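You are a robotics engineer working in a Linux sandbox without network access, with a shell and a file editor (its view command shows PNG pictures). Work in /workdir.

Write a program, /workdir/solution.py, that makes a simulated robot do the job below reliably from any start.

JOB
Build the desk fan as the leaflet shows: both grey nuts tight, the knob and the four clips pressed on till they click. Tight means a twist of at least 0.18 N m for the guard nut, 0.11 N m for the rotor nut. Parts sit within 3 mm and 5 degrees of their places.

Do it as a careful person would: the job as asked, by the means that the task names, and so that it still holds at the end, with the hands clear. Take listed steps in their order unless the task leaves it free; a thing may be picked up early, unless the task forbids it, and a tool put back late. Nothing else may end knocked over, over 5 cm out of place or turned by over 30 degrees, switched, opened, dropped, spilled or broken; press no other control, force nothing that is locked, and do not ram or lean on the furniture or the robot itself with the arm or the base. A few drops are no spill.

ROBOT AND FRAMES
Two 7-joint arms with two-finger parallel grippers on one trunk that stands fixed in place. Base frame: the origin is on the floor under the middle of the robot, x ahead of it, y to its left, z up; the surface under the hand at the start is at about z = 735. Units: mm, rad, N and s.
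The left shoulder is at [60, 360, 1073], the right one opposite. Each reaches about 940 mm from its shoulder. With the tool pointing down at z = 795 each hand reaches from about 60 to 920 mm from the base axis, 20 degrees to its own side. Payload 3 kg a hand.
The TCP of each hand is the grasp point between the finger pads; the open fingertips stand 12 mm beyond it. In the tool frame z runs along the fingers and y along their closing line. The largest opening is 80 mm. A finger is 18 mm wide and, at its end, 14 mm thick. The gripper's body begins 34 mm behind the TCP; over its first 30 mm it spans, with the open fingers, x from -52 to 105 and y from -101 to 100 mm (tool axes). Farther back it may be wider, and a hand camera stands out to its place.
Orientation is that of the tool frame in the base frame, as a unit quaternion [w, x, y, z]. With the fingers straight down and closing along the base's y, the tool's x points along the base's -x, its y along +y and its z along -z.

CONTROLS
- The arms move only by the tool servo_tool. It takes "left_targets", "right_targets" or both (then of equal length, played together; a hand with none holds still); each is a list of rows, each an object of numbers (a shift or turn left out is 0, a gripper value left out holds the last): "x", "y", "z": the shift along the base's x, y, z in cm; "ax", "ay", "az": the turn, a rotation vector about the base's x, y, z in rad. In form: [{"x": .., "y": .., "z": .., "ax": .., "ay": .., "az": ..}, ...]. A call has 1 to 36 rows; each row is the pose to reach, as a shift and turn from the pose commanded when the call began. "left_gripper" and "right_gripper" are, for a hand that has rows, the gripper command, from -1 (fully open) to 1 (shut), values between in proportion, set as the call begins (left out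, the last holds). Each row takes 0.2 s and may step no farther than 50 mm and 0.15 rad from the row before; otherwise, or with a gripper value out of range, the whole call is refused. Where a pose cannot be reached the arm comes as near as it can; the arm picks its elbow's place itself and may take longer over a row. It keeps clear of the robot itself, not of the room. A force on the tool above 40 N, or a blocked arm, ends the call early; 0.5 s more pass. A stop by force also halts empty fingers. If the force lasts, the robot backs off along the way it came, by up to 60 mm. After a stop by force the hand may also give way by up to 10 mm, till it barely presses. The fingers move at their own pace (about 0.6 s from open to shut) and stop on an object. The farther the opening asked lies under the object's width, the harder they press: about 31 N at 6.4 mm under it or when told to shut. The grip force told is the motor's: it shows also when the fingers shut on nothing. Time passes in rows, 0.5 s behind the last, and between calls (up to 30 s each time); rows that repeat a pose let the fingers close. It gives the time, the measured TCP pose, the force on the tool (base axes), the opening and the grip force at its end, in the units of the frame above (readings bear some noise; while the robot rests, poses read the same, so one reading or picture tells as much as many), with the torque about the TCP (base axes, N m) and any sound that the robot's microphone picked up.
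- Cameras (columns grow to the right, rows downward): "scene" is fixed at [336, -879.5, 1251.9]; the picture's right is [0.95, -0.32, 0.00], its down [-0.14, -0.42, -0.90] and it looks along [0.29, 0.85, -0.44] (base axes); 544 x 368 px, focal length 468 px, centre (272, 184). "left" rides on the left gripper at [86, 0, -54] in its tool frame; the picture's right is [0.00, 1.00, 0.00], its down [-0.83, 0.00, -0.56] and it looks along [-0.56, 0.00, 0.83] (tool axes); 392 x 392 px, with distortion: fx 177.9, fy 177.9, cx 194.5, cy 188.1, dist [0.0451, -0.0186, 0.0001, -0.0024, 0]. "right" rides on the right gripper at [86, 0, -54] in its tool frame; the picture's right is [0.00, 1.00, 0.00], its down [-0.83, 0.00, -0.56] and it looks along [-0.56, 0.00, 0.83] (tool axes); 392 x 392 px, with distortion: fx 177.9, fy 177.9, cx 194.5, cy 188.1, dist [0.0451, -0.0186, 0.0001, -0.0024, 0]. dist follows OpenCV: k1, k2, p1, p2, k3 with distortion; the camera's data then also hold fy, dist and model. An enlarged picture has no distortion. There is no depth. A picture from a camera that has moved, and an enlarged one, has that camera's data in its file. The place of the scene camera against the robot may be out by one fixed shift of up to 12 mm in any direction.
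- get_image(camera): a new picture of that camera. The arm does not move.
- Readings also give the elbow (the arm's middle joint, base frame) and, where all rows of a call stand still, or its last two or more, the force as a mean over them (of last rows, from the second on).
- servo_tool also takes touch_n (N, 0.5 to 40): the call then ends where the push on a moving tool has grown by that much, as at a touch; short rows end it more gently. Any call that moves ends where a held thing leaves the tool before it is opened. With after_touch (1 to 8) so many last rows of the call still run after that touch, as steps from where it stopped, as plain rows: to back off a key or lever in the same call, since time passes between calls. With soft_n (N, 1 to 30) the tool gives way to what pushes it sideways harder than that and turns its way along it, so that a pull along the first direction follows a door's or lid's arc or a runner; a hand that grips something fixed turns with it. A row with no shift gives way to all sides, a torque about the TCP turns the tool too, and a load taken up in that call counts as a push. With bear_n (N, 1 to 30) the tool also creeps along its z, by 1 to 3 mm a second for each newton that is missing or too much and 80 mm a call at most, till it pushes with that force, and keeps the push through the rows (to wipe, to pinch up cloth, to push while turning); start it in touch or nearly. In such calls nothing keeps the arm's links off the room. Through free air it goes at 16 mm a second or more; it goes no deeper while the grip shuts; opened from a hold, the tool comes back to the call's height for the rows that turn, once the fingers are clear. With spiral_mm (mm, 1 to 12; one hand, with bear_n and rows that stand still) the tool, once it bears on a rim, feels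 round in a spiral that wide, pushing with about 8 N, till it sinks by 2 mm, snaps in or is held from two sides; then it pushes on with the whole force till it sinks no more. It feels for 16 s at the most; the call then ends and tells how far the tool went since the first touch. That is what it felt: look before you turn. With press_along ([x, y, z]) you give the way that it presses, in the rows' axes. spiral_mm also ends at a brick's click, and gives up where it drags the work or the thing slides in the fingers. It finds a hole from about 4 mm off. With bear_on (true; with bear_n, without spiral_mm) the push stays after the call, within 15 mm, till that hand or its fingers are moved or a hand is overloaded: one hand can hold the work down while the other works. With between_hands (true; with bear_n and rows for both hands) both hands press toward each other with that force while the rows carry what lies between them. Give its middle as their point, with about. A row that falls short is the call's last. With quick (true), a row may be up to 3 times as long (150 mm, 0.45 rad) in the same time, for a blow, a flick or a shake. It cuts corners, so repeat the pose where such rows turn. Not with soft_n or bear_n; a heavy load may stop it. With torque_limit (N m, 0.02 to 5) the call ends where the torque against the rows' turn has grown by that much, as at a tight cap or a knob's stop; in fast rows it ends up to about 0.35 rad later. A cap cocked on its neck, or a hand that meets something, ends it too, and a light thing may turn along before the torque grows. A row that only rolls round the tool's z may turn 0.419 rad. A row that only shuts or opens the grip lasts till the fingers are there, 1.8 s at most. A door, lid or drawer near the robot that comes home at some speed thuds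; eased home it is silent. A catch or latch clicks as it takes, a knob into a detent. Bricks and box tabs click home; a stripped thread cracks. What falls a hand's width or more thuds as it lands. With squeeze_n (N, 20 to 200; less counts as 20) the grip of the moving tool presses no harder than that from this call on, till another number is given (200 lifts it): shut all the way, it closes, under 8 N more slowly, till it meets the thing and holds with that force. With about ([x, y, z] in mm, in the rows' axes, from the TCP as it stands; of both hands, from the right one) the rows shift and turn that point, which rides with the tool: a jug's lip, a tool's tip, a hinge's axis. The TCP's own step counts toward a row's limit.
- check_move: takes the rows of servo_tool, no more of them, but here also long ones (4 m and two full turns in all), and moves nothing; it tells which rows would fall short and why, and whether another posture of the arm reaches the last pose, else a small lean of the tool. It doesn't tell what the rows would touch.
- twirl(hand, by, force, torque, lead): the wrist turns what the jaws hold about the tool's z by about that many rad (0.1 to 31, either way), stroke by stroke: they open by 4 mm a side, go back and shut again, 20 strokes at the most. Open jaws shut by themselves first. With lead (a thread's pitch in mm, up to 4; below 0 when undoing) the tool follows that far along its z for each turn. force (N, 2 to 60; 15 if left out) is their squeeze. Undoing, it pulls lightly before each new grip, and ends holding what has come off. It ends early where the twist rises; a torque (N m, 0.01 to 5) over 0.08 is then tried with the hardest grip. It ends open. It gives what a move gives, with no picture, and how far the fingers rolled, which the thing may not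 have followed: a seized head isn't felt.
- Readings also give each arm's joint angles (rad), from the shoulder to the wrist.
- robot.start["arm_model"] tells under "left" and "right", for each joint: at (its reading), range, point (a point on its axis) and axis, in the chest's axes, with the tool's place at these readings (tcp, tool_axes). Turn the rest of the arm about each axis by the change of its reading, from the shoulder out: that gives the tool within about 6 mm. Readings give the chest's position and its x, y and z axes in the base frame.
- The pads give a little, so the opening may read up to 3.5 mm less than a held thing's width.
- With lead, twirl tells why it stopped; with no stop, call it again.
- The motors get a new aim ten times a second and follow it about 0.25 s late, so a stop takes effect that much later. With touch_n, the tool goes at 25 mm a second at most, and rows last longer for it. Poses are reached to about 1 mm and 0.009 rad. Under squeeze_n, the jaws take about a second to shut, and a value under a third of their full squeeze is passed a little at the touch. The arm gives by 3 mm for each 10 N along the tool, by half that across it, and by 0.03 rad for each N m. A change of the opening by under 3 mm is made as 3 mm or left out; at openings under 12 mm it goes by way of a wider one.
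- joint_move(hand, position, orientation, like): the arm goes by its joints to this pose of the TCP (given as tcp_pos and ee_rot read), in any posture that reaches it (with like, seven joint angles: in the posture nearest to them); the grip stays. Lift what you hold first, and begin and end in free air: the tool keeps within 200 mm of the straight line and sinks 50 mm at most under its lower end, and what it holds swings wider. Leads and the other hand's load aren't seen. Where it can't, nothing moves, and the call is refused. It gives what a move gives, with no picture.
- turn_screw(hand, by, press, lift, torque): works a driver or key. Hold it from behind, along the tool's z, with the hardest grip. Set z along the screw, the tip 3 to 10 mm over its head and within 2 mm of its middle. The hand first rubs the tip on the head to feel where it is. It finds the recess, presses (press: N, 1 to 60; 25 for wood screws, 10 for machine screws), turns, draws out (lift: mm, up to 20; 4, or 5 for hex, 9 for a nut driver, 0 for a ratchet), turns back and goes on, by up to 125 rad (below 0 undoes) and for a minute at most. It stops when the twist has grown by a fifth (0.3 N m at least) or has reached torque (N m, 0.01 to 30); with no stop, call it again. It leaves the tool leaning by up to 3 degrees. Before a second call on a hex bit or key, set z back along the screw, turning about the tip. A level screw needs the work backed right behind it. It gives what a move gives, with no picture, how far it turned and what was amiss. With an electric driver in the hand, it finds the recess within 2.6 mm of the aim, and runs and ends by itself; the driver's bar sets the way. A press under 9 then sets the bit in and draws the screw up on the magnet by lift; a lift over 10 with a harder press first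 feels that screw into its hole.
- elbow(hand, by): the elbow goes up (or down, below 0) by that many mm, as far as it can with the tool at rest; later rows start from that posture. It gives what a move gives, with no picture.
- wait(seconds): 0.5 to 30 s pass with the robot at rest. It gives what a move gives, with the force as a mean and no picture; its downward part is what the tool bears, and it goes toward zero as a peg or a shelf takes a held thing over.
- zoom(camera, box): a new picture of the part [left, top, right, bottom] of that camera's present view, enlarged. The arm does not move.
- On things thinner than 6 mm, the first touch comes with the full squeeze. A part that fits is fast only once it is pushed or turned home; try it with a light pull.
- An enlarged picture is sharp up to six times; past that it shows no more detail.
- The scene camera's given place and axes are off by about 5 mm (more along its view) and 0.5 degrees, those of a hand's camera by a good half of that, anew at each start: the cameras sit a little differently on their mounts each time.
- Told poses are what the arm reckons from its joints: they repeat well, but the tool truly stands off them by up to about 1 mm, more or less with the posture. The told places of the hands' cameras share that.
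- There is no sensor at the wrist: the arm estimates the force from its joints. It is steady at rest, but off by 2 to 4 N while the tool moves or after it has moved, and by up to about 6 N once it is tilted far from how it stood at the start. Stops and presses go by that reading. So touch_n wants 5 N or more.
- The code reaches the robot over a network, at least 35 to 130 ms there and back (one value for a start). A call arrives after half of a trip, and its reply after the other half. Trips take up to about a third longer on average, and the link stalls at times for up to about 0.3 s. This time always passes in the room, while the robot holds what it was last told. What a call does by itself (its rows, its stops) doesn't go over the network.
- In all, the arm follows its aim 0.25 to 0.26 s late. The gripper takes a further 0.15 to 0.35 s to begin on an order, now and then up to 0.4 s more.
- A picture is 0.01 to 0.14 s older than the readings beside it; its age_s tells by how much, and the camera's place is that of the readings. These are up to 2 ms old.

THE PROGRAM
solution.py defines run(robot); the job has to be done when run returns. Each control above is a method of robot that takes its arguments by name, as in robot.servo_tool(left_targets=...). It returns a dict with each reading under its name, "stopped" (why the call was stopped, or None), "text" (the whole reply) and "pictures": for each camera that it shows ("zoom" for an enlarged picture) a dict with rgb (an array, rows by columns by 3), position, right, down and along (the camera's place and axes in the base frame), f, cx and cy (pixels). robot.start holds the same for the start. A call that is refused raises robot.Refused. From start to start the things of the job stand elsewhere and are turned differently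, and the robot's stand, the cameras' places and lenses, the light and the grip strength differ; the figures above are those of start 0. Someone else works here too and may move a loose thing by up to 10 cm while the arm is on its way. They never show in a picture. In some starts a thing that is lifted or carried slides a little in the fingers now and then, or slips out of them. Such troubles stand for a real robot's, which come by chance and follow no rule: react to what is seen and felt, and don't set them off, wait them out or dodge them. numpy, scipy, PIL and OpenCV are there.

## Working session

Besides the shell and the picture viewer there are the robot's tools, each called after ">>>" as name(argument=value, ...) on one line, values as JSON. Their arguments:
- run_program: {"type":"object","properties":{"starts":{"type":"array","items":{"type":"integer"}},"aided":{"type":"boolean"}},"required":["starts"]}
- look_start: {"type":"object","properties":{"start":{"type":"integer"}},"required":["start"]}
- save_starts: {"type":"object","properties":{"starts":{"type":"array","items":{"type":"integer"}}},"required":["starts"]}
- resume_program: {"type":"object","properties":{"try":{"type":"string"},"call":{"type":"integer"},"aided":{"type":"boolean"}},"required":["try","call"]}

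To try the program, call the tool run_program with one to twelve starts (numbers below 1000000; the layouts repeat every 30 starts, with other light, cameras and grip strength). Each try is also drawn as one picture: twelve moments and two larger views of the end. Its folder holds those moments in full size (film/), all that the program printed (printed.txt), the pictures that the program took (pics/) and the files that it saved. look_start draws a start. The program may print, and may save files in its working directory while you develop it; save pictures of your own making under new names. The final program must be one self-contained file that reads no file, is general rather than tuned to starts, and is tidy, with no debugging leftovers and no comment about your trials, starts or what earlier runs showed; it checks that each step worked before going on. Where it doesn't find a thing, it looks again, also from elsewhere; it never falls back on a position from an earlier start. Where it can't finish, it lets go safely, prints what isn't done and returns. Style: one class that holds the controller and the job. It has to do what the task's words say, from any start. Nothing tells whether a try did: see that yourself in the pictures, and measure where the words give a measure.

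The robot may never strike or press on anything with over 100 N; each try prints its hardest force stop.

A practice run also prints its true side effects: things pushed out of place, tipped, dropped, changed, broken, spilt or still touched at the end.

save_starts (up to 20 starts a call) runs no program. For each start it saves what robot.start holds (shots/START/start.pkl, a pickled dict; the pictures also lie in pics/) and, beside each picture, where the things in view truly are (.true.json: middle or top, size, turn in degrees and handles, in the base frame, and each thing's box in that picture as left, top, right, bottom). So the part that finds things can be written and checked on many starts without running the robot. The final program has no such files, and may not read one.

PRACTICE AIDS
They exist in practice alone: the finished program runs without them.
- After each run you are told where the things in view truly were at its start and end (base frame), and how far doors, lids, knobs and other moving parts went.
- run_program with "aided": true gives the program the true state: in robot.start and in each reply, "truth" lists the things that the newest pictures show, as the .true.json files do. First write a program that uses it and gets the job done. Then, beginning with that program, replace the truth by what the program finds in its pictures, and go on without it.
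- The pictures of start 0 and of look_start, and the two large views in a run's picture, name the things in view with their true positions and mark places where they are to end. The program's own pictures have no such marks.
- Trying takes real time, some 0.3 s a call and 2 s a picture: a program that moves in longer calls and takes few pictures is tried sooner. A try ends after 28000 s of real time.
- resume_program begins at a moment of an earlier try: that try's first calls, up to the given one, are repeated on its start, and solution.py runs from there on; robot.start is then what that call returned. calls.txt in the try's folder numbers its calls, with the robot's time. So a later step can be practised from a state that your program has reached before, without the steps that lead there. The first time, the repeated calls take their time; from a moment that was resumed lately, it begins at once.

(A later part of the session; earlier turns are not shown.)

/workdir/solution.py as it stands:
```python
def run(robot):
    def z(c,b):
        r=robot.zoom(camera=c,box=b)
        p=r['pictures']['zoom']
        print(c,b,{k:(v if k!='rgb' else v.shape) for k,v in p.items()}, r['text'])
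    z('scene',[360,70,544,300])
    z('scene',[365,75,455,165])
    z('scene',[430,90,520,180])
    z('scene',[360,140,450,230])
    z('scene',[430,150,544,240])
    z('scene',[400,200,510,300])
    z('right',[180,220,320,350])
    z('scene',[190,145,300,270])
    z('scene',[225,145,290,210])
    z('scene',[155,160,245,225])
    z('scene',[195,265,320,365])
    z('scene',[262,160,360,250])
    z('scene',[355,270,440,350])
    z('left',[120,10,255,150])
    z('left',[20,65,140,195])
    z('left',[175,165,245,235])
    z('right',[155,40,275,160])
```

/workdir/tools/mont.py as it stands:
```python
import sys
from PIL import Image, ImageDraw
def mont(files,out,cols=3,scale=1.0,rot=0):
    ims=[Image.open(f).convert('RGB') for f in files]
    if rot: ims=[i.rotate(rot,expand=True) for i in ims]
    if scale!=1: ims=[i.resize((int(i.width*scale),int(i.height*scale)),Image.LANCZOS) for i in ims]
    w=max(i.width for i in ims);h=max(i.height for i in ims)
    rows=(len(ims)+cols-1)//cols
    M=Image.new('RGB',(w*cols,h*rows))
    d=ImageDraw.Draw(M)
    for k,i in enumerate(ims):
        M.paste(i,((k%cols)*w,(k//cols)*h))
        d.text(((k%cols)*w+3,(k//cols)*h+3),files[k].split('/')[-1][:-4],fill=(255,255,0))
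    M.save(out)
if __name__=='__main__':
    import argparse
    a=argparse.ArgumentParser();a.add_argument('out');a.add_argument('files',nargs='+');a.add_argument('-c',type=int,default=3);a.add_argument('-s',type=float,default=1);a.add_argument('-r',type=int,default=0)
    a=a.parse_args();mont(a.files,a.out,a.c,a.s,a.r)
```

View /workdir/v/a.png

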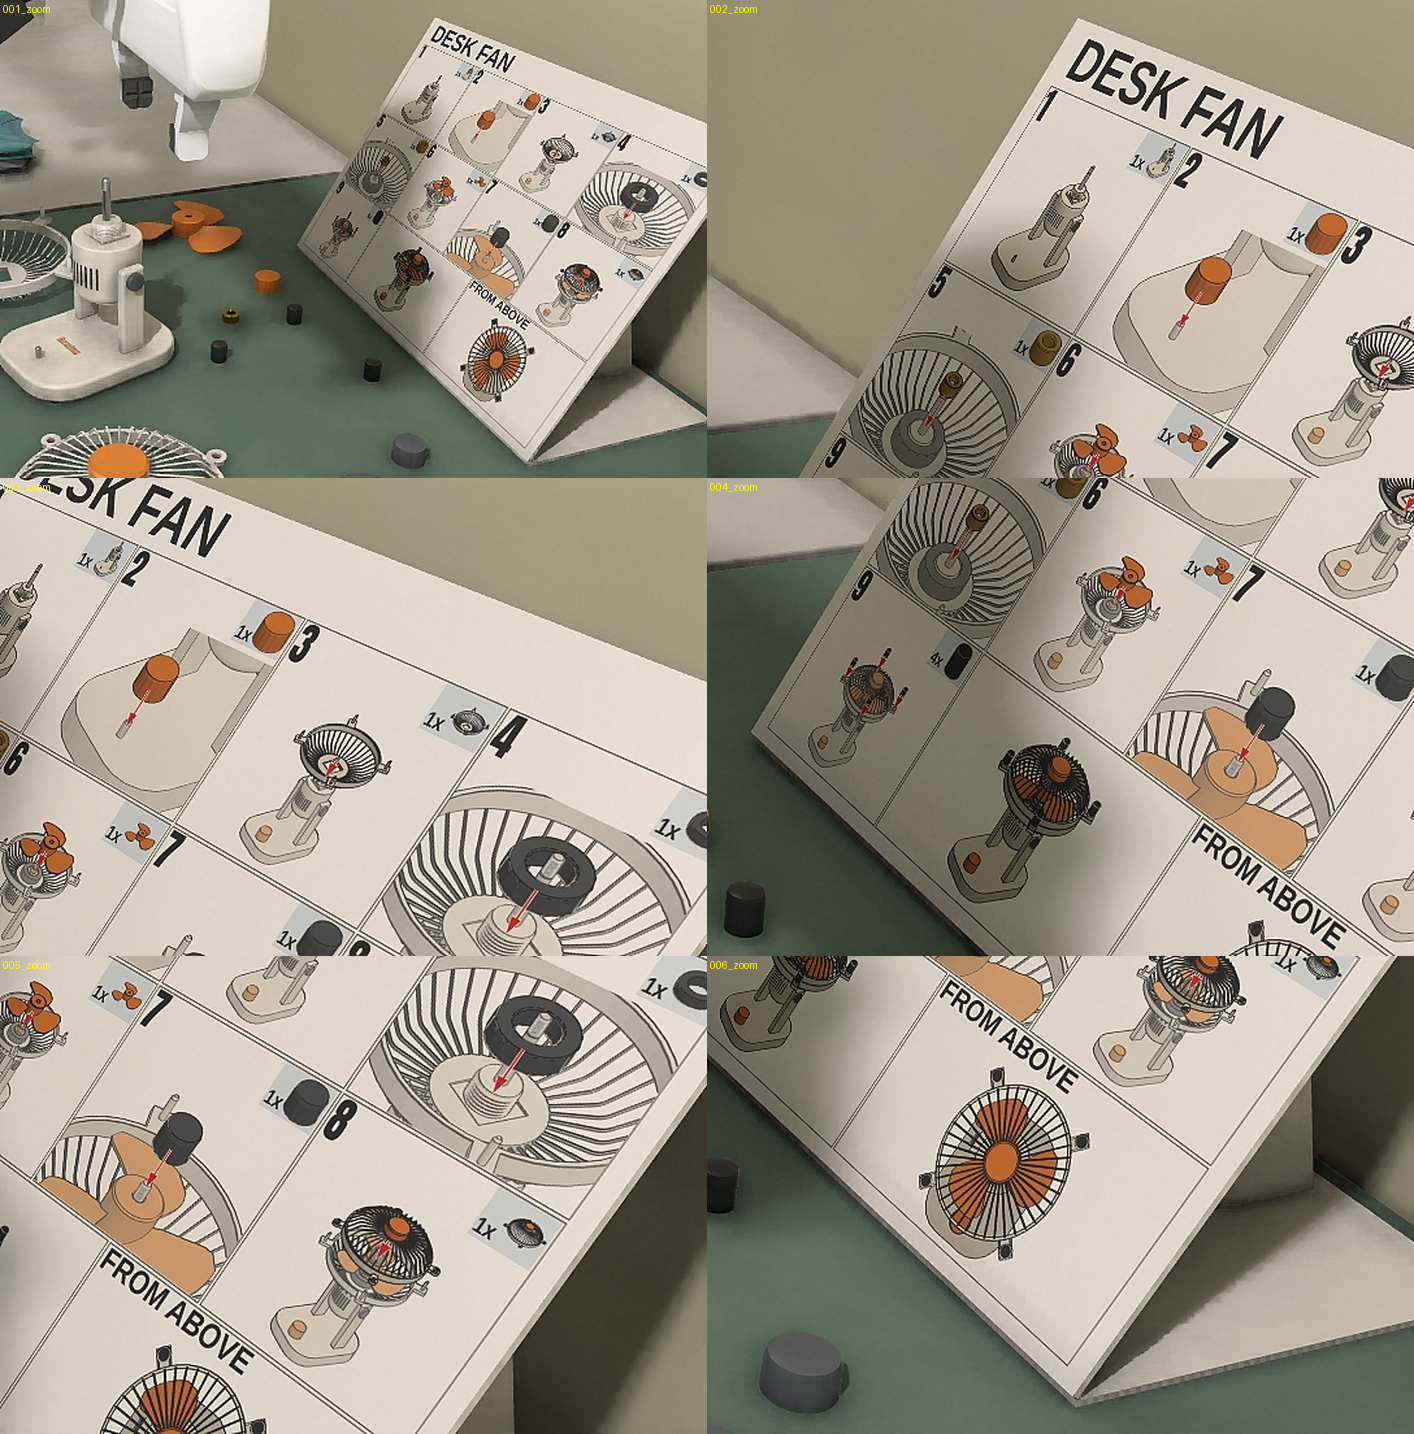

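View /workdir/v/b.png

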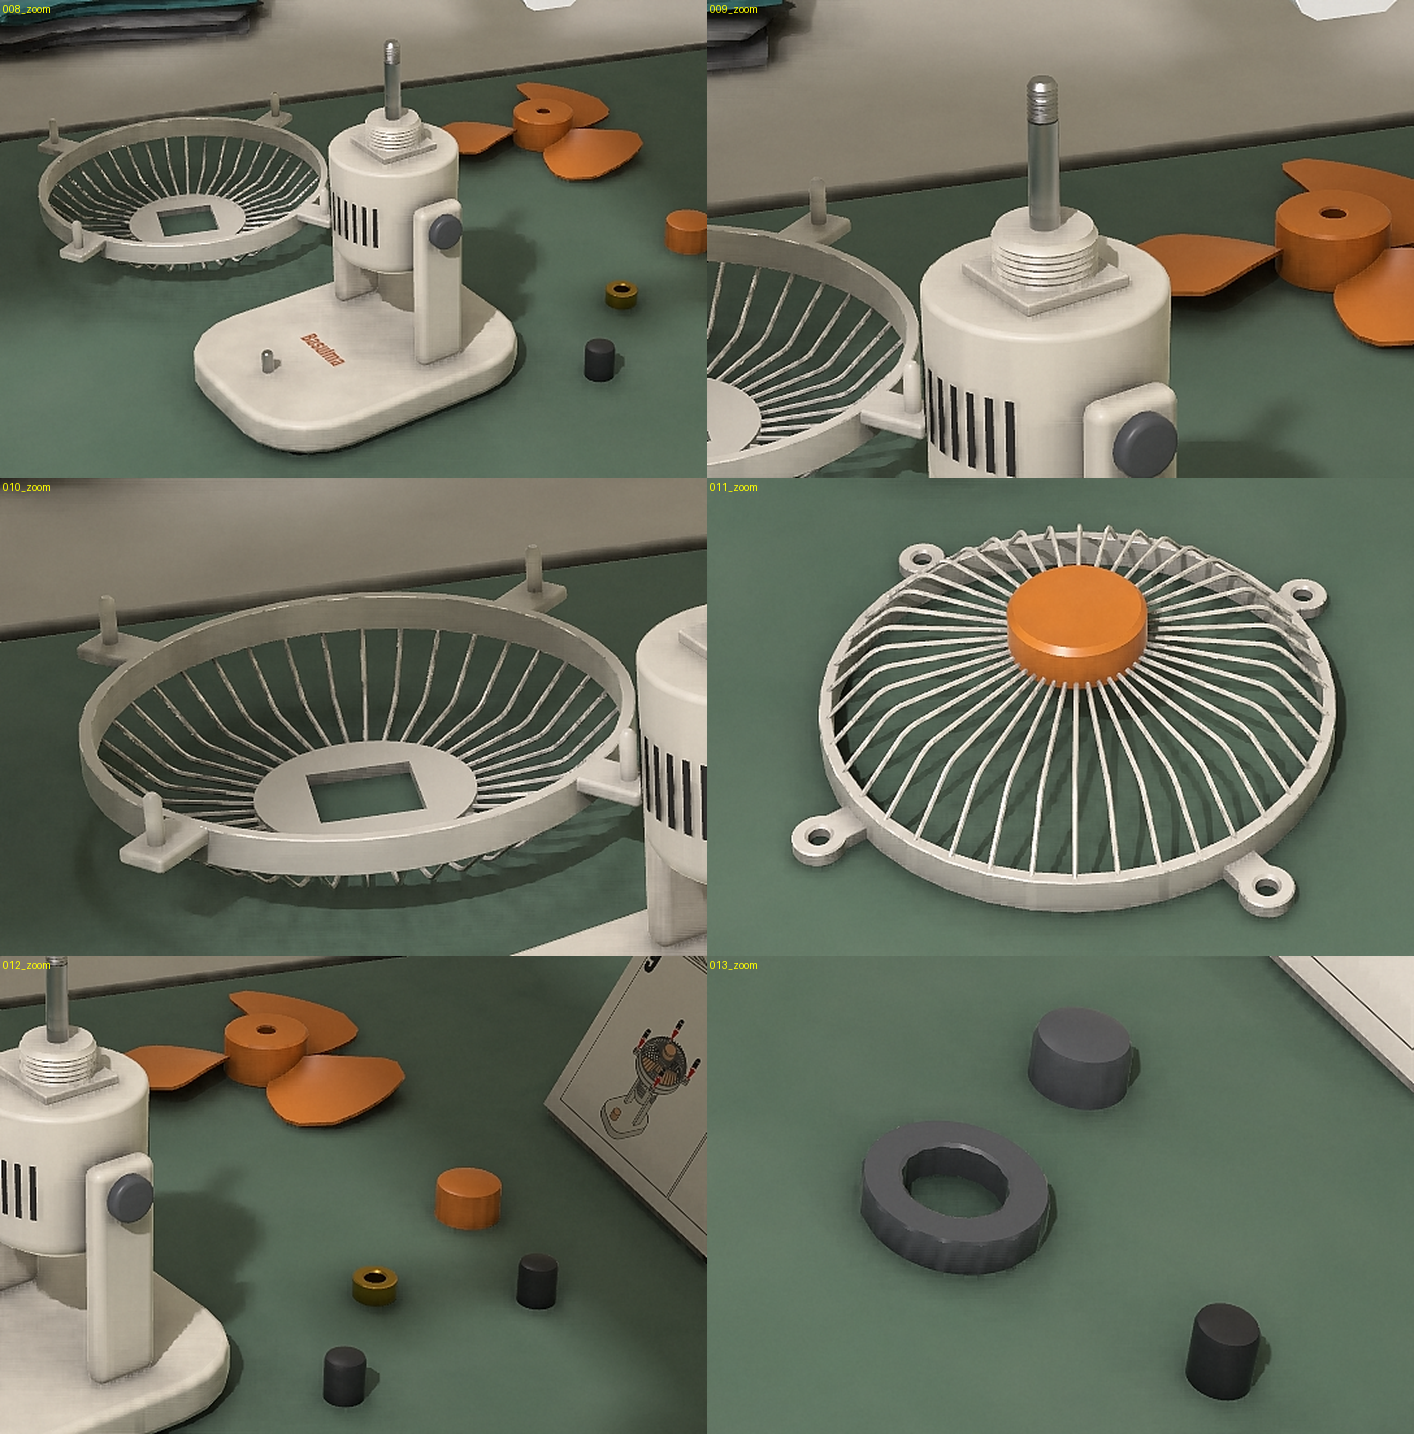

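View /workdir/v/c.png

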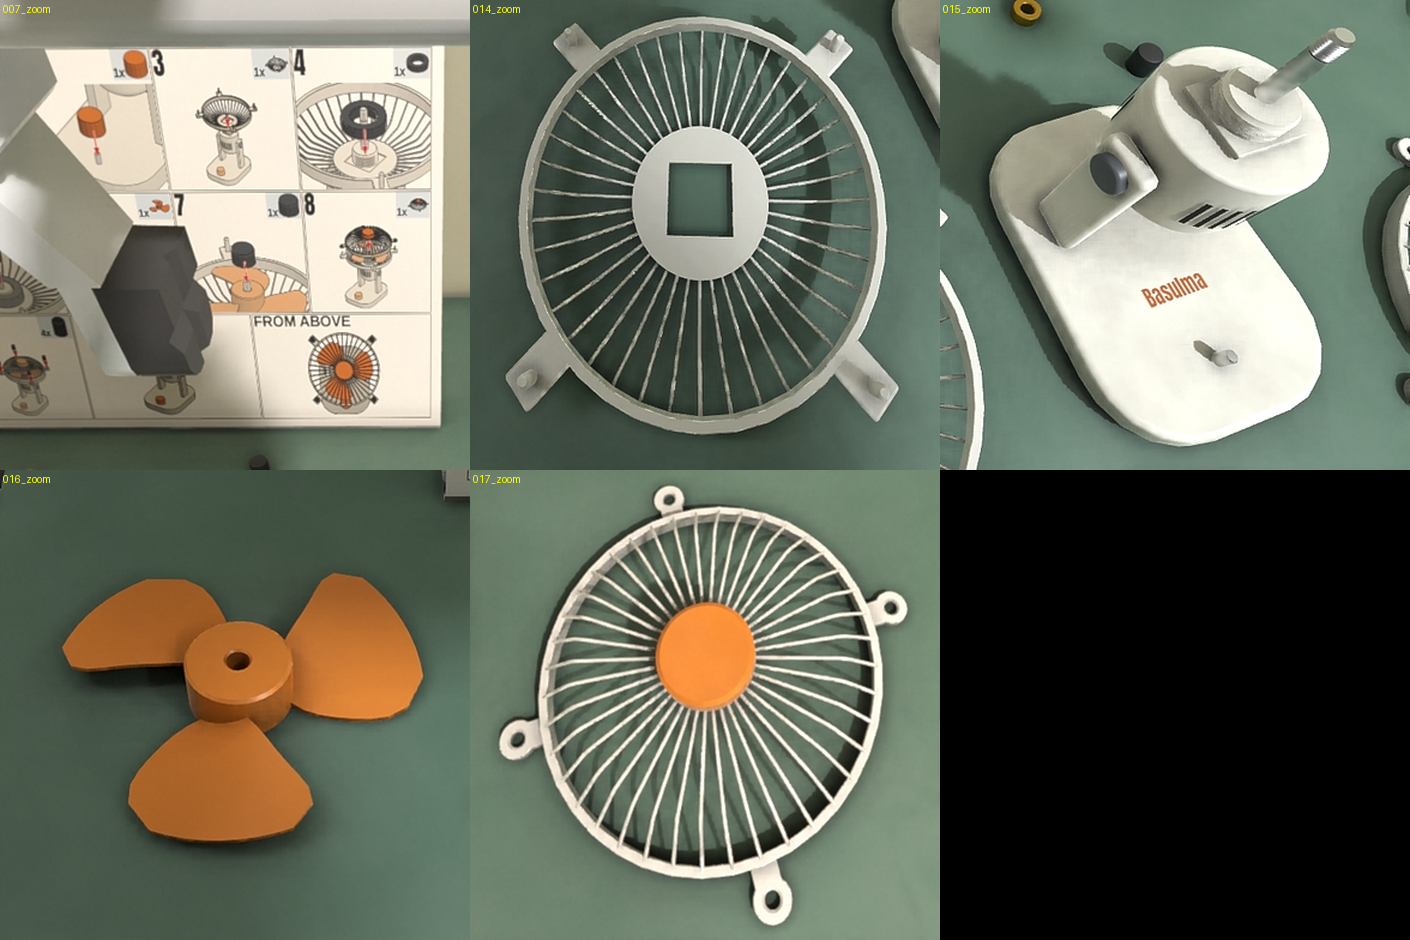

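```bash
cd /workdir; cat > tools/truth.py <<'EOF'
import json,glob
def truth(s):
    T={}
    for c in ['scene','left','right']:
        for t in json.load(open(f'/workdir/shots/{s}/pics/000_{c}.true.json'))['things']:
            T[(t['name'],tuple(t['centre']))]=t
    return list(T.values())
EOF
python3 - <<'EOF'
import sys;sys.path.insert(0,'tools')
from truth import truth
import numpy as np,pickle,collections
D=collections.defaultdict(list)
for s in range(30):
    T=truth(s)
    d=pickle.load(open(f'shots/{s}/start.pkl','rb'))
    for t in T: D[t['name']].append(t['centre']+[t['yaw']]+t['size'])
    g=lambda n:[(int(t['centre'][0]),int(t['centre'][1]),int(t['yaw'])) for t in T if t['name']==n]
    print(s,'stand',g('fan stand'),'bowl',g('bowl guard'),'dome',g('domed guard'),'rotor',g('fan rotor'),len(g('guard clip')),d['left_tcp_pos'],d['right_tcp_pos'],d['chest position'],d['pictures']['scene']['position'])
for k,v in D.items():
    v=np.array(v);print(k,len(v),v.min(0),v.max(0))
EOF
python3 tools/mont.py v/a.png $(for s in $(seq 0 11); do echo shots/$s/pics/000_scene.png; done) -c 3
```

```text
0 stand [(539, -105, -73)] bowl [(483, 82, 89)] dome [(505, -319, 63)] rotor [(729, 125, -78)] 4 [533.5, 91.0, 1038.2] [521.8, -359.9, 1069.7] [0.2, 0.0, 1073.0] [ 336.  -879.5 1251.9]
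1 stand [(605, -2, -178)] bowl [(576, 218, 34)] dome [(569, -242, -105)] rotor [(828, 241, 177)] 4 [609.2, 329.7, 1086.4] [577.3, -242.6, 1095.8] [-0.0, -0.2, 1073.0] [ 389.7 -802.  1104.9]
2 stand [(625, -46, -93)] bowl [(477, 155, -3)] dome [(527, -255, -18)] rotor [(812, 209, -101)] 4 [570.8, 191.4, 1012.7] [566.6, -299.8, 1031.6] [-0.0, 0.0, 1072.9] [  57.2 -704.4 1136.3]
3 stand [(575, 24, 2)] bowl [(590, 310, 120)] dome [(487, -186, 159)] rotor [(846, 310, 144)] 4 [566.9, 254.5, 1030.7] [613.0, -250.1, 1104.9] [-0.1, -0.1, 1072.9] [ 369.6 -790.6 1086.9]
4 stand [(590, -73, -98)] bowl [(618, 162, -76)] dome [(507, -276, 152)] rotor [(874, 218, 45)] 4 [607.4, 158.1, 1096.3] [443.8, -267.8, 1013.9] [0.1, 0.0, 1073.1] [ 309.3 -796.4 1086.2]
5 stand [(607, -37, -92)] bowl [(499, 173, 40)] dome [(568, -236, -176)] rotor [(792, 310, -26)] 4 [608.6, 303.8, 1121.5] [544.3, -248.0, 1118.5] [0.2, -0.1, 1073.0] [ 236.  -785.1 1081. ]
6 stand [(576, 38, 36)] bowl [(482, 280, 22)] dome [(469, -186, 86)] rotor [(821, 291, 82)] 4 [481.4, 240.6, 1098.8] [587.5, -275.5, 1114.4] [-0.2, 0.1, 1073.1] [ 205.5 -682.9 1162.3]
7 stand [(630, -4, -96)] bowl [(542, 200, 33)] dome [(520, -262, 0)] rotor [(773, 312, 81)] 4 [507.1, 184.3, 1074.7] [553.7, -293.9, 1054.8] [0.1, -0.0, 1073.1] [ 277.3 -718.  1209.5]
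8 stand [(571, 3, -6)] bowl [(454, 211, -107)] dome [(492, -208, -107)] rotor [(789, 227, -73)] 4 [629.5, 232.9, 1061.6] [577.6, -221.5, 1088.1] [-0.0, 0.0, 1072.8] [ 267.9 -768.5 1154.6]
9 stand [(630, 95, -90)] bowl [(439, 238, -7)] dome [(586, -118, 93)] rotor [(656, 402, -147)] 4 [524.5, 459.4, 1074.0] [407.2, -52.1, 1109.4] [0.1, -0.0, 1073.1] [ 162.4 -621.4 1165.9]
10 stand [(638, -86, -87)] bowl [(374, -23, -178)] dome [(564, -305, -90)] rotor [(822, 148, 1)] 4 [557.7, 242.0, 1081.4] [473.9, -208.9, 1019.5] [0.1, -0.1, 1073.1] [  56.3 -697.6 1076.5]
11 stand [(603, 106, -96)] bowl [(571, 306, 28)] dome [(457, -128, -130)] rotor [(796, 421, -152)] 4 [590.5, 343.1, 1098.8] [407.6, -48.5, 1097.9] [-0.0, 0.0, 1072.9] [ 228.9  889.4 1240.7]
12 stand [(605, -12, -98)] bowl [(532, 194, -146)] dome [(517, -232, -106)] rotor [(816, 290, 75)] 4 [668.2, 197.5, 1116.3] [509.3, -235.5, 1110.3] [-0.1, -0.2, 1073.1] [ 239.3 -704.6 1205.1]
13 stand [(693, -70, -89)] bowl [(542, 146, -66)] dome [(596, -257, -89)] rotor [(814, 242, -171)] 4 [533.1, 140.5, 1115.5] [500.9, -252.9, 1031.8] [-0.1, 0.1, 1073.2] [ 295.9 -837.7 1139.7]
14 stand [(662, -64, -89)] bowl [(569, 176, -76)] dome [(538, -258, -80)] rotor [(912, 185, -93)] 4 [593.2, 209.0, 1120.6] [525.6, -301.2, 1023.4] [-0.1, -0.1, 1073.0] [ 437.8   29.4 1751.4]
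15 stand [(601, 35, -83)] bowl [(573, 235, 155)] dome [(542, -177, 75)] rotor [(852, 252, -161)] 4 [540.1, 312.0, 1066.3] [621.6, -224.4, 1050.0] [-0.2, 0.0, 1072.9] [ 334.  -743.8 1083.6]
16 stand [(623, 133, -106)] bowl [(588, 355, 166)] dome [(544, -70, 8)] rotor [(848, 385, -169)] 4 [561.4, 350.0, 1019.4] [599.2, -128.5, 1047.2] [0.0, -0.1, 1073.0] [ 160.6 -626.2 1097.7]
17 stand [(632, 54, -93)] bowl [(530, 265, 180)] dome [(566, -161, -142)] rotor [(720, 295, -86)] 4 [599.4, 326.9, 1039.4] [588.3, -198.3, 1081.0] [0.1, 0.1, 1073.1] [ 259.8 -661.4 1153.9]
18 stand [(516, 15, -103)] bowl [(508, 237, 56)] dome [(615, -203, -9)] rotor [(777, 315, -6)] 4 [585.1, 361.6, 1097.0] [516.3, -90.4, 1027.1] [0.1, -0.1, 1072.8] [  48.5 -582.5 1242.3]
19 stand [(603, -63, -92)] bowl [(438, 140, -176)] dome [(567, -228, 1)] rotor [(789, 214, -19)] 4 [540.6, 202.1, 1078.4] [579.4, -240.0, 1019.9] [0.2, -0.1, 1072.9] [ 254.2 -778.4 1059.3]
20 stand [(661, 21, -86)] bowl [(443, 275, -128)] dome [(555, -177, -29)] rotor [(819, 378, 17)] 4 [586.3, 235.1, 1013.3] [555.9, -263.1, 1111.0] [0.1, -0.1, 1072.9] [ 159.1 -678.9 1205.7]
21 stand [(616, -62, -99)] bowl [(391, 80, -22)] dome [(497, -339, 103)] rotor [(780, 171, -144)] 4 [636.2, 151.2, 1102.6] [497.8, -310.4, 1041.6] [0.1, 0.0, 1072.9] [   36.9 -1149.8  1201.4]
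22 stand [(529, 6, -95)] bowl [(547, 230, 99)] dome [(516, -219, 140)] rotor [(812, 241, -171)] 4 [600.2, 258.6, 1056.3] [567.2, -172.4, 1054.6] [-0.0, 0.0, 1072.9] [ 360.  -810.8 1135.5]
23 stand [(622, -15, -82)] bowl [(488, 196, 14)] dome [(518, -223, 95)] rotor [(743, 265, -107)] 4 [485.4, 260.4, 1042.2] [489.3, -198.8, 1034.3] [-0.0, 0.0, 1073.1] [ 389.8  760.8 1215.5]
24 stand [(667, 5, -84)] bowl [(574, 212, -97)] dome [(573, -202, -93)] rotor [(782, 284, -159)] 4 [650.4, 170.1, 1056.3] [453.8, -274.1, 1062.4] [0.1, 0.0, 1073.1] [  93.   629.1 1152.2]
25 stand [(714, -23, -89)] bowl [(689, 222, 67)] dome [(482, -205, -158)] rotor [(939, 249, 78)] 4 [509.4, 208.8, 1106.8] [554.0, -292.4, 1058.0] [0.1, -0.1, 1072.9] [ 487.9 -802.9 1148.5]
26 stand [(621, 7, -56)] bowl [(483, 256, -156)] dome [(589, -241, 176)] rotor [(701, 212, -103)] 4 [578.9, 189.6, 1082.3] [533.1, -217.6, 1061.1] [-0.1, -0.0, 1072.8] [ 167.1 -739.5 1195.8]
27 stand [(604, -5, -85)] bowl [(567, 225, -87)] dome [(536, -222, -79)] rotor [(863, 284, 174)] 4 [532.7, 178.0, 1101.3] [624.5, -287.0, 1054.2] [-0.1, 0.2, 1073.1] [  64.1 -613.7 1112.6]
28 stand [(630, -55, -90)] bowl [(457, 141, -89)] dome [(467, -263, -29)] rotor [(819, 201, -173)] 4 [613.5, 154.4, 1042.1] [489.9, -263.1, 1108.8] [-0.1, 0.1, 1073.0] [ 451.8 -865.3 1153.9]
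29 stand [(598, 12, -91)] bowl [(559, 221, 69)] dome [(570, -198, -29)] rotor [(778, 226, -70)] 4 [569.1, 293.2, 1081.3] [631.8, -252.0, 1067.1] [-0.1, 0.0, 1073.0] [ 387.  -831.3 1160.9]
fan stand 30 [ 516. -105.  826. -178.  120.  160.  182.] [714. 133. 826.  36. 120. 160. 182.]
bowl guard 30 [ 374.  -23.  760. -178.  172.  172.   50.] [689. 355. 760. 180. 172. 172.  50.]
shaft spacer 30 [ 572. -263.  739. -179.   18.   18.    9.] [834. 216. 739. 178.  18.  18.   9.]
fan rotor 30 [ 656.  125.  746. -173.  134.  134.   22.] [939. 421. 746. 177. 134. 134.  22.]
domed guard 30 [ 457. -339.  758. -176.  172.  172.   47.] [615. -70. 758. 176. 172. 172.  47.]
speed knob 30 [ 488. -264.  743. -180.   28.   28.   16.] [802. 283. 743. 166.  28.  28.  16.]
guard nut 30 [ 661. -374.  741. -165.   50.   50.   11.] [825. 154. 741. 179.  50.  50.  11.]
rotor nut 30 [ 588. -379.  743. -171.   28.   28.   17.] [885. 229. 743. 160.  28.  28.  17.]
guard clip 120 [ 470. -448.  744. -179.   16.   16.   18.] [895. 206. 744. 170.  16.  16.  18.]
suitcase wheel 87 [ 550. -585.  741.  -90.   52.   52.   12.] [ 686. -299.  741.  -90.   52.   52.   12.]
folded teal t-shirt 8 [508. 470. 766. -89. 189. 229.  21.] [558. 670. 766. -89. 189. 229.  21.]
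folded grey t-shirt 4 [500. 462. 745. -91. 189. 229.  21.] [550. 662. 745. -91. 189. 229.  21.]
castor leg 11 [ 744. -459.  741.  -94.   37.   89.   13.] [ 744. -309.  741.  -94.   37.   89.   13.]
brush tray 1 [307. 665. 744. -90. 170.  78.  18.] [307. 665. 744. -90. 170.  78.  18.]
```

View /workdir/v/a.png

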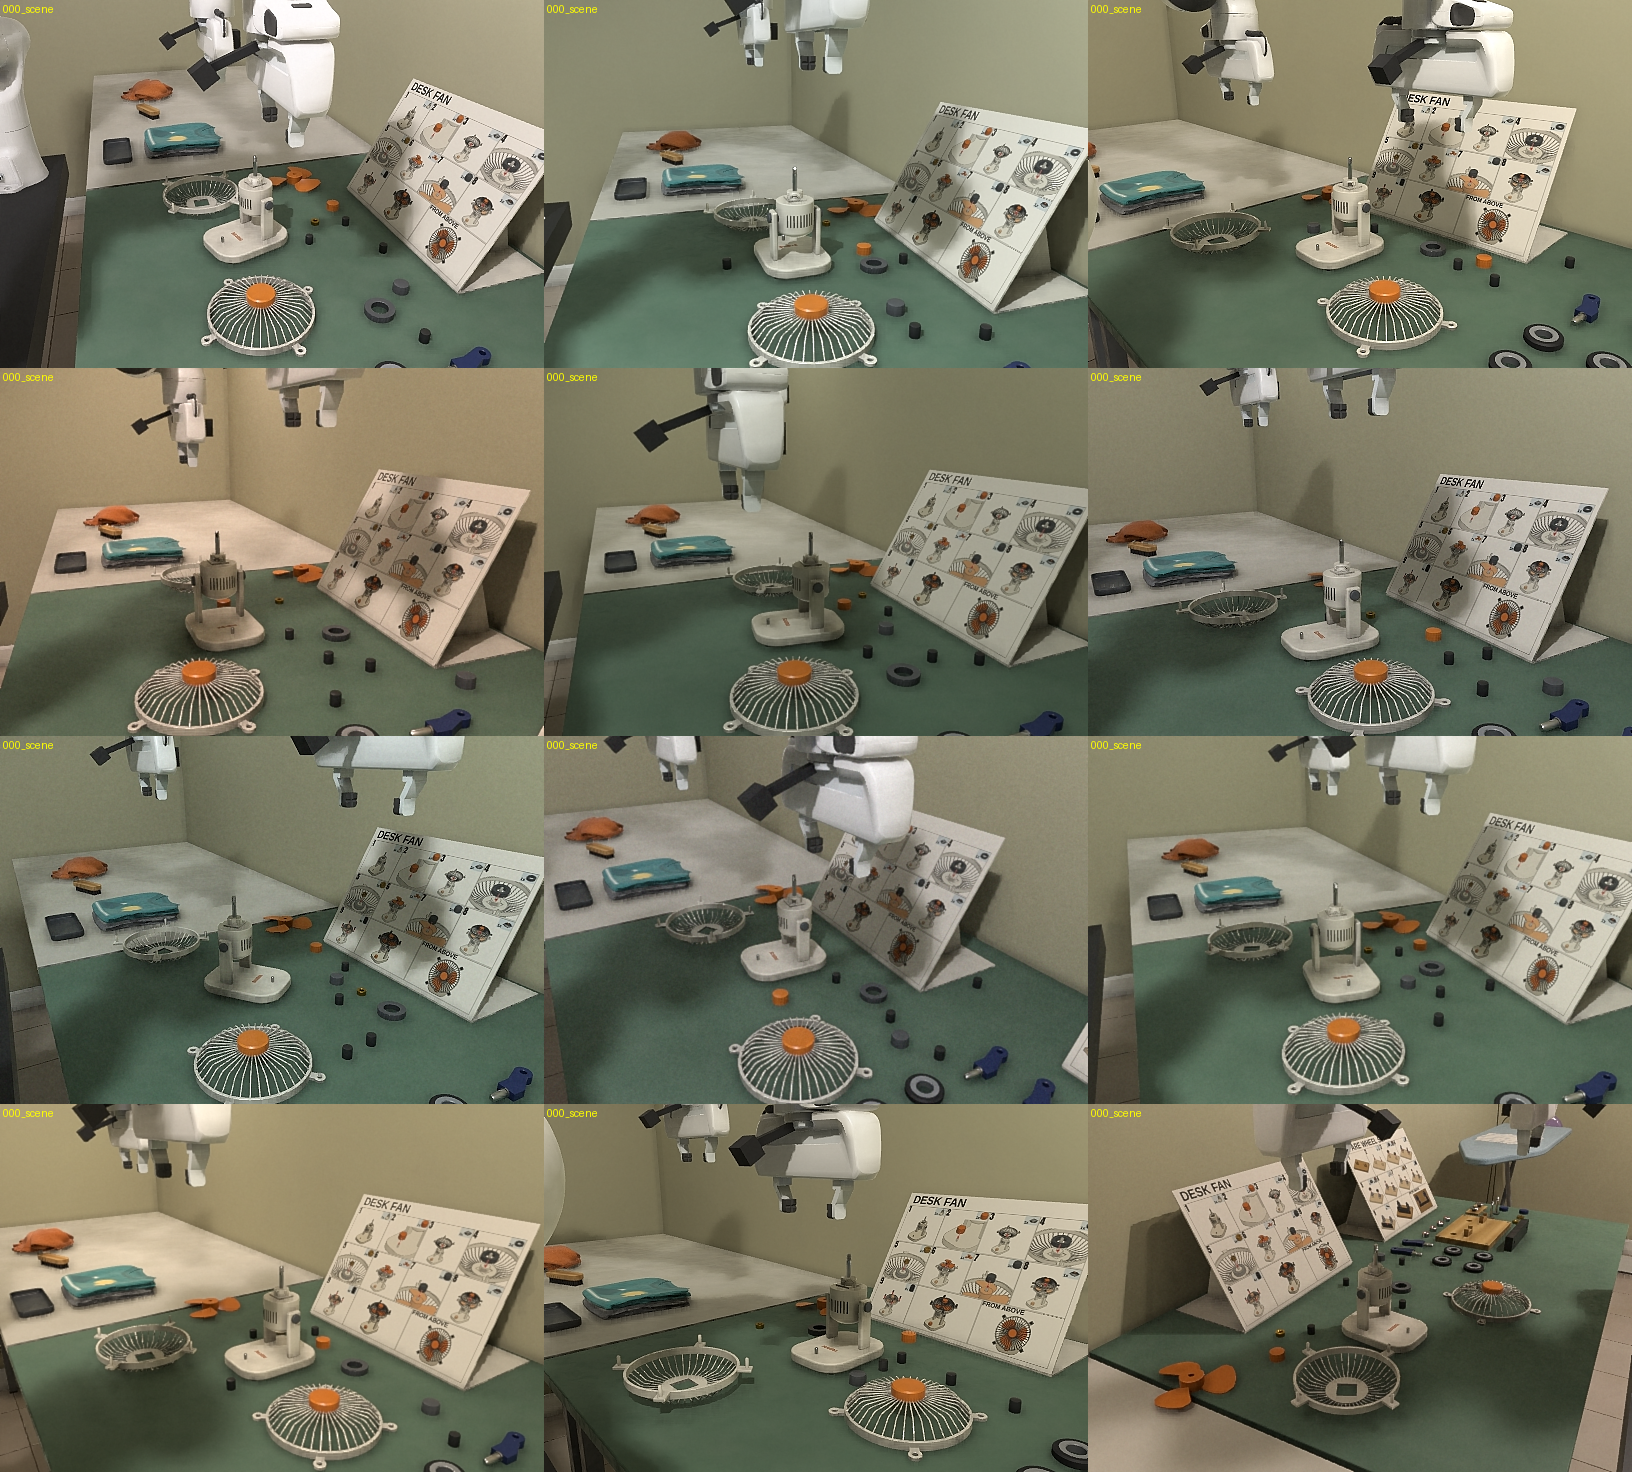

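```bash
cd /workdir; mkdir -p dev; cat > dev/base0.py <<'EOF'
import math, time, pickle
import numpy as np, cv2
from scipy.spatial.transform import Rotation as Rot
DOWN=np.diag([-1.,1.,-1.])
def rz(a): return Rot.from_rotvec([0,0,a]).as_matrix()
def ry(a): return Rot.from_rotvec([0,a,0]).as_matrix()
def tool(yaw,lean=0): return rz(yaw)@ry(-lean)@DOWN
class B:
    def __init__(s,robot):
        s.r=robot; s.st=dict(robot.start); s.log=[]; s.n=0
        s.cam={h:robot.start['pictures'][h] for h in ('left','right')} if 'left' in robot.start.get('pictures',{}) else {}
    def call(s,name,show=False,**k):
        t=time.time()
        r=getattr(s.r,name)(**k); s.n+=1
        s.st.update({a:b for a,b in r.items() if a not in('pictures',)})
        if show: print('#',s.n,name,round(time.time()-t,2),list(r.get('pictures',{})),'\n',r['text'])
        return r
    def pose(s,h):
        q=s.st[h+'_ee_rot']
        return np.array(s.st[h+'_tcp_pos'],float),Rot.from_quat([q[1],q[2],q[3],q[0]]).as_matrix()
    def rows(s,h,p,R,step=40,turn=.13):
        p0,R0=s.pose(h); d=np.array(p,float)-p0; w=Rot.from_matrix(R@R0.T).as_rotvec() if R is not None else np.zeros(3)
        n=max(1,math.ceil(np.linalg.norm(d)/step),math.ceil(np.linalg.norm(w)/turn))
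        return [dict(zip(('x','y','z','ax','ay','az'),map(float,list(d*k/n/10)+list(w*k/n)))) for k in range(1,n+1)]
    def move(s,h,p,R=None,step=40,hold=0,show=False,grip=None,**k):
        rows=s.rows(h,p,R,step); rows+= [rows[-1]]*hold
        if grip is not None: k[h+'_gripper']=grip
        r=s.call('servo_tool',show=show,**{h+'_targets':rows[:36]},**k)
        pp,RR=s.pose(h)
        print('move',s.n,h,np.round(p,1),'err',np.round(pp-p,2),None if R is None else np.round(Rot.from_matrix(RR@R.T).as_rotvec(),4),'F',s.st[h+'_force'],'M',s.st[h+'_moment'],'w',s.st[h+'_width'],s.st[h+'_grasp_force'],r['stopped'],'t',s.st['t'])
        return r
    def look(s,h,P,rad,tag=''):
        p,R=s.pose(h)
        C=p+R@[86,0,-54]; a=math.radians(34.2)
        A=R@np.array([[0,1,0],[-math.cos(a),0,-math.sin(a)],[-math.sin(a),0,math.cos(a)]]).T
        v=A.T@(np.array(P,float)-C); c=s.cam.get(h,dict(f=177.9,cx=194.5,cy=188.1,dist=[.045,-.0186,0,0,0]))
        x,y=v[:2]/v[2]; r2=x*x+y*y; k=1+c['dist'][0]*r2+c['dist'][1]*r2*r2
        u,w=c['cx']+c['f']*x*k,c['cy']+c['f']*y*k; hw=max(20,c['f']*rad/v[2]*math.sqrt(1+r2))
        box=[int(round(t)) for t in (max(0,u-hw),max(0,w-hw),min(392,u+hw),min(392,w+hw))]
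        try: r=s.call('zoom',camera=h,box=box)
        except s.r.Refused as e:
            print('refused',box,e); return None
        z=r['pictures']['zoom']
        s.log.append(dict(tag=tag,hand=h,pic=z,p=p,R=R,box=box,q=s.st[h+'_joint angles'],w=s.st[h+'_width'],truth=r.get('truth')))
        print('look',s.n,tag,box,z['f'],z['cx'],z['cy'],z['age_s'])
        return z
    def save(s): pickle.dump(s.log,open('log.pkl','wb'))
EOF
cat > dev/e1.py <<'EOF'
def run(robot):
    b=B(robot)
    print(dir(robot))
    b.move('left',[450,400,1050],tool(0),show=True)
    b.move('right',[520,-200,1020],tool(0),show=True)
    b.move('right',[520,-200,1020],tool(0),hold=3)
    b.move('right',[520,-200,1020],tool(0),hold=3)
    print(b.call('check_move',right_targets=b.rows('right',[900,-200,760],tool(0),step=200))['text'])
    print(b.call('check_move',right_targets=b.rows('right',[700,-200,760],tool(0),step=200)))
    for box in ([0,0,392,392],[-20,-20,100,100],[100.5,100.25,150.5,150.25],[100,100,120,120],[0,0,60,60]):
        try:
            r=b.call('zoom',camera='right',box=box); print(box,{k:v for k,v in r['pictures']['zoom'].items() if k!='rgb'},r['text'],list(r))
        except robot.Refused as e: print(box,e)
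    S=np.array([539,-105,735.]); ax=np.array([.956,.292,0])
    M=S+30*ax
    # ring of views round the motor head
    for yaw in (0,-1.2,0,1.2,2.4):
        c=rz(yaw)@[-1,0,0]
        b.move('right',M+[0,0,215]+c*-20,tool(yaw),hold=1)
        b.look('right',M+[0,0,150],45,'head_top')
        b.look('right',S,110,'base')
        b.move('right',M+[0,0,215]+c*30,tool(yaw),hold=1)
        b.look('right',M+[0,0,150],45,'head_side')
    b.move('right',M+[0,0,260],tool(0))
    b.move('right',M+[60,0,230],tool(0),hold=1)
    b.look('right',M+[0,0,150],45,'head_nadir')
    b.look('right',S-45*ax+[0,0,25],20,'pin')
    b.look('right',S,110,'base')
    b.move('right',M+[-100,-20,230],tool(0))
    b.move('right',M+[-100,-20,150],tool(0),hold=1)
    b.look('right',S-45*ax+[0,0,25],20,'pin')
    b.look('right',M+[0,0,150],45,'head_low')
    b.move('right',M+[-100,-20,70],tool(0),hold=1)
    b.look('right',S-45*ax+[0,0,25],20,'pin')
    b.move('right',M+[-100,-20,250],tool(0))
    # fingers
    b.move('right',[350,-300,850],tool(0),hold=1)
    for g in (-1,0,.6,1):
        b.move('right',[350,-300,850],tool(0),hold=4,grip=g)
        w=b.st['right_width']
        b.look('right',b.pose('right')[0]+[0,w/2+5,0],22,'finger')
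        b.look('right',b.pose('right')[0]+[0,-w/2-5,0],22,'finger')
    b.call('get_image',camera='right',show=True)
    b.call('get_image',camera='scene',show=True)
    b.save()
EOF
cat dev/base0.py dev/e1.py > solution.py
```

```text
(no output)
```

>>> run_program(starts=[0], aided=true)

```text
start 0: the program ran to its end; ended at 50 s after 63 calls; force stops 0; side effects: none; picture: runs/004_start0/film.png
truly, at the start (base frame, mm): fan stand middle [539.0, -105.0, 826.0], turned -73.0 degrees; bowl guard middle [483.0, 82.0, 760.0], turned 89.0 degrees; shaft spacer middle [699.0, -83.0, 739.0], turned -29.0 degrees; fan rotor middle [729.0, 125.0, 746.0], turned -78.0 degrees; domed guard middle [505.0, -319.0, 758.0], turned 63.0 degrees; speed knob middle [764.0, -32.0, 743.0], turned 39.0 degrees; guard nut middle [688.0, -374.0, 741.0], turned 177.0 degrees; rotor nut middle [752.0, -335.0, 743.0], turned 126.0 degrees; guard clip middle [784.0, -221.0, 744.0], turned -161.0 degrees; guard clip middle [760.0, -106.0, 744.0], turned -167.0 degrees; guard clip middle [659.0, -147.0, 744.0], turned 16.0 degrees; guard clip middle [721.0, -448.0, 744.0], turned -110.0 degrees; suitcase wheel middle [550.0, -499.0, 741.0], turned -90.0 degrees; suitcase wheel middle [636.0, -499.0, 741.0], turned -90.0 degrees; suitcase wheel middle [550.0, -585.0, 741.0], turned -90.0 degrees; suitcase wheel middle [636.0, -585.0, 741.0], turned -90.0 degrees
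truly, at the end (base frame, mm): fan stand middle [539.0, -105.0, 826.0], turned -73.0 degrees; bowl guard middle [483.0, 82.0, 760.0], turned 89.0 degrees; shaft spacer middle [699.0, -83.0, 739.0], turned -29.0 degrees; fan rotor middle [729.0, 125.0, 746.0], turned -78.0 degrees; domed guard middle [505.0, -319.0, 758.0], turned 63.0 degrees; speed knob middle [764.0, -32.0, 743.0], turned 39.0 degrees; guard nut middle [688.0, -374.0, 741.0], turned 177.0 degrees; rotor nut middle [752.0, -335.0, 743.0], turned 126.0 degrees; guard clip middle [784.0, -221.0, 744.0], turned -161.0 degrees; guard clip middle [760.0, -106.0, 744.0], turned -167.0 degrees; guard clip middle [659.0, -147.0, 744.0], turned 16.0 degrees; guard clip middle [721.0, -448.0, 744.0], turned -110.0 degrees; folded teal t-shirt middle [508.0, 470.0, 766.0], turned -89.0 degrees; suitcase wheel middle [550.0, -499.0, 741.0], turned -90.0 degrees; folded grey t-shirt middle [500.0, 462.0, 745.0], turned -91.0 degrees; suitcase wheel middle [550.0, -585.0, 741.0], turned -90.0 degrees
.051
move 36 right [567.7 -96.2 995. ] err [-0.08  0.44  0.3 ] [ 0.006 -0.004 -0.002] F [-2.5, 0.5, 0.9] M [0.06, -0.46, -0.04] w 80.0 0.0 None t 32.7
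move 37 right [627.7 -96.2 965. ] err [ 0.32 -0.06 -0.5 ] [-0.006  0.006  0.002] F [-0.6, 1.0, 0.3] M [-0.03, -0.36, 0.14] w 80.0 0.1 None t 33.9
look 38 head_nadir [126, 42, 265, 181] 505.2 192.6 409.0 0.043
look 39 pin [149, 0, 201, 38] 1368.4 339.5 1464.4 0.036
look 40 base [87, 0, 291, 165] 346.5 205.5 396.9 0.039
move 41 right [ 467.7 -116.2  965. ] err [-0.08  0.04  0.4 ] [ 0.006 -0.006  0.   ] F [-1.3, 1.7, 1.2] M [-0.27, -0.23, 0.18] w 80.0 0.1 None t 35.7
move 42 right [ 467.7 -116.2  885. ] err [ 0.12  0.24 -0.1 ] [ 0.002  0.002 -0.002] F [-2.9, 0.1, -0.6] M [-0.01, -0.3, -0.08] w 80.0 0.1 None t 37.0
look 43 pin [173, 163, 213, 203] 1743.0 210.3 245.8 0.039
look 44 head_low [149, 269, 289, 392] 504.9 127.1 -199.9 0.052
move 45 right [ 467.7 -116.2  805. ] err [-0.08 -0.36  0.1 ] [ 0.     0.002 -0.002] F [-2.9, -0.3, 0.9] M [0.2, -0.4, -0.05] w 80.0 0.0 None t 38.4
look 46 pin [168, 211, 218, 261] 1399.2 207.5 -178.4 0.044
move 47 right [ 467.7 -116.2  985. ] err [0.12 0.54 0.7 ] [-0.004 -0.004 -0.002] F [-1.7, 0.3, -0.6] M [-0.11, -0.31, -0.02] w 80.0 0.1 None t 40.0
move 48 right [ 350 -300  850] err [-0.3 -0.3 -1.2] [-0.002 -0.002  0.002] F [-1.4, 0.2, 0.3] M [-0.02, -0.29, 0.05] w 80.0 0.0 None t 42.8
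move 49 right [ 350 -300  850] err [-0.2  0.1  0.6] [0.    0.006 0.   ] F [-2.1, 0.7, 0.7] M [-0.18, -0.45, 0.05] w 80.0 0.2 None t 44.4
look 50 finger [232, 217, 332, 318] 703.3 -145.2 -112.2 0.047
look 51 finger [57, 217, 157, 318] 703.8 533.1 -111.7 0.04
move 52 right [ 350 -300  850] err [ 0.6  0.1 -0.3] [-0.002 -0.002  0.002] F [-1.3, 0.3, 1.4] M [-0.21, -0.28, 0.03] w 40.0 0.2 None t 46.1
look 53 finger [195, 220, 290, 314] 740.6 -2.3 -127.3 0.052
look 54 finger [99, 219, 193, 314] 747.5 396.1 -128.0 0.021
move 55 right [ 350 -300  850] err [ 0.6  0.1 -0.3] [-0.002 -0.002  0.002] F [-1.3, 0.3, 1.3] M [-0.22, -0.27, 0.03] w 16.0 0.1 None t 47.9
look 56 finger [173, 221, 266, 313] 753.7 90.5 -133.4 0.046
look 57 finger [123, 220, 216, 313] 756.5 300.6 -132.3 0.049
move 58 right [ 350 -300  850] err [-0.7 -0.2  0.5] [0.008 0.004 0.002] F [-0.7, 1.0, 0.8] M [-0.24, -0.24, -0.06] w 0.0 23.8 None t 49.5
look 59 finger [158, 221, 250, 313] 760.8 155.2 -136.7 0.027
look 60 finger [139, 221, 231, 313] 762.2 235.6 -137.0 0.02
# 61 get_image 0.37 ['right'] 
 taken
# 62 get_image 0.34 ['scene'] 
 taken
```

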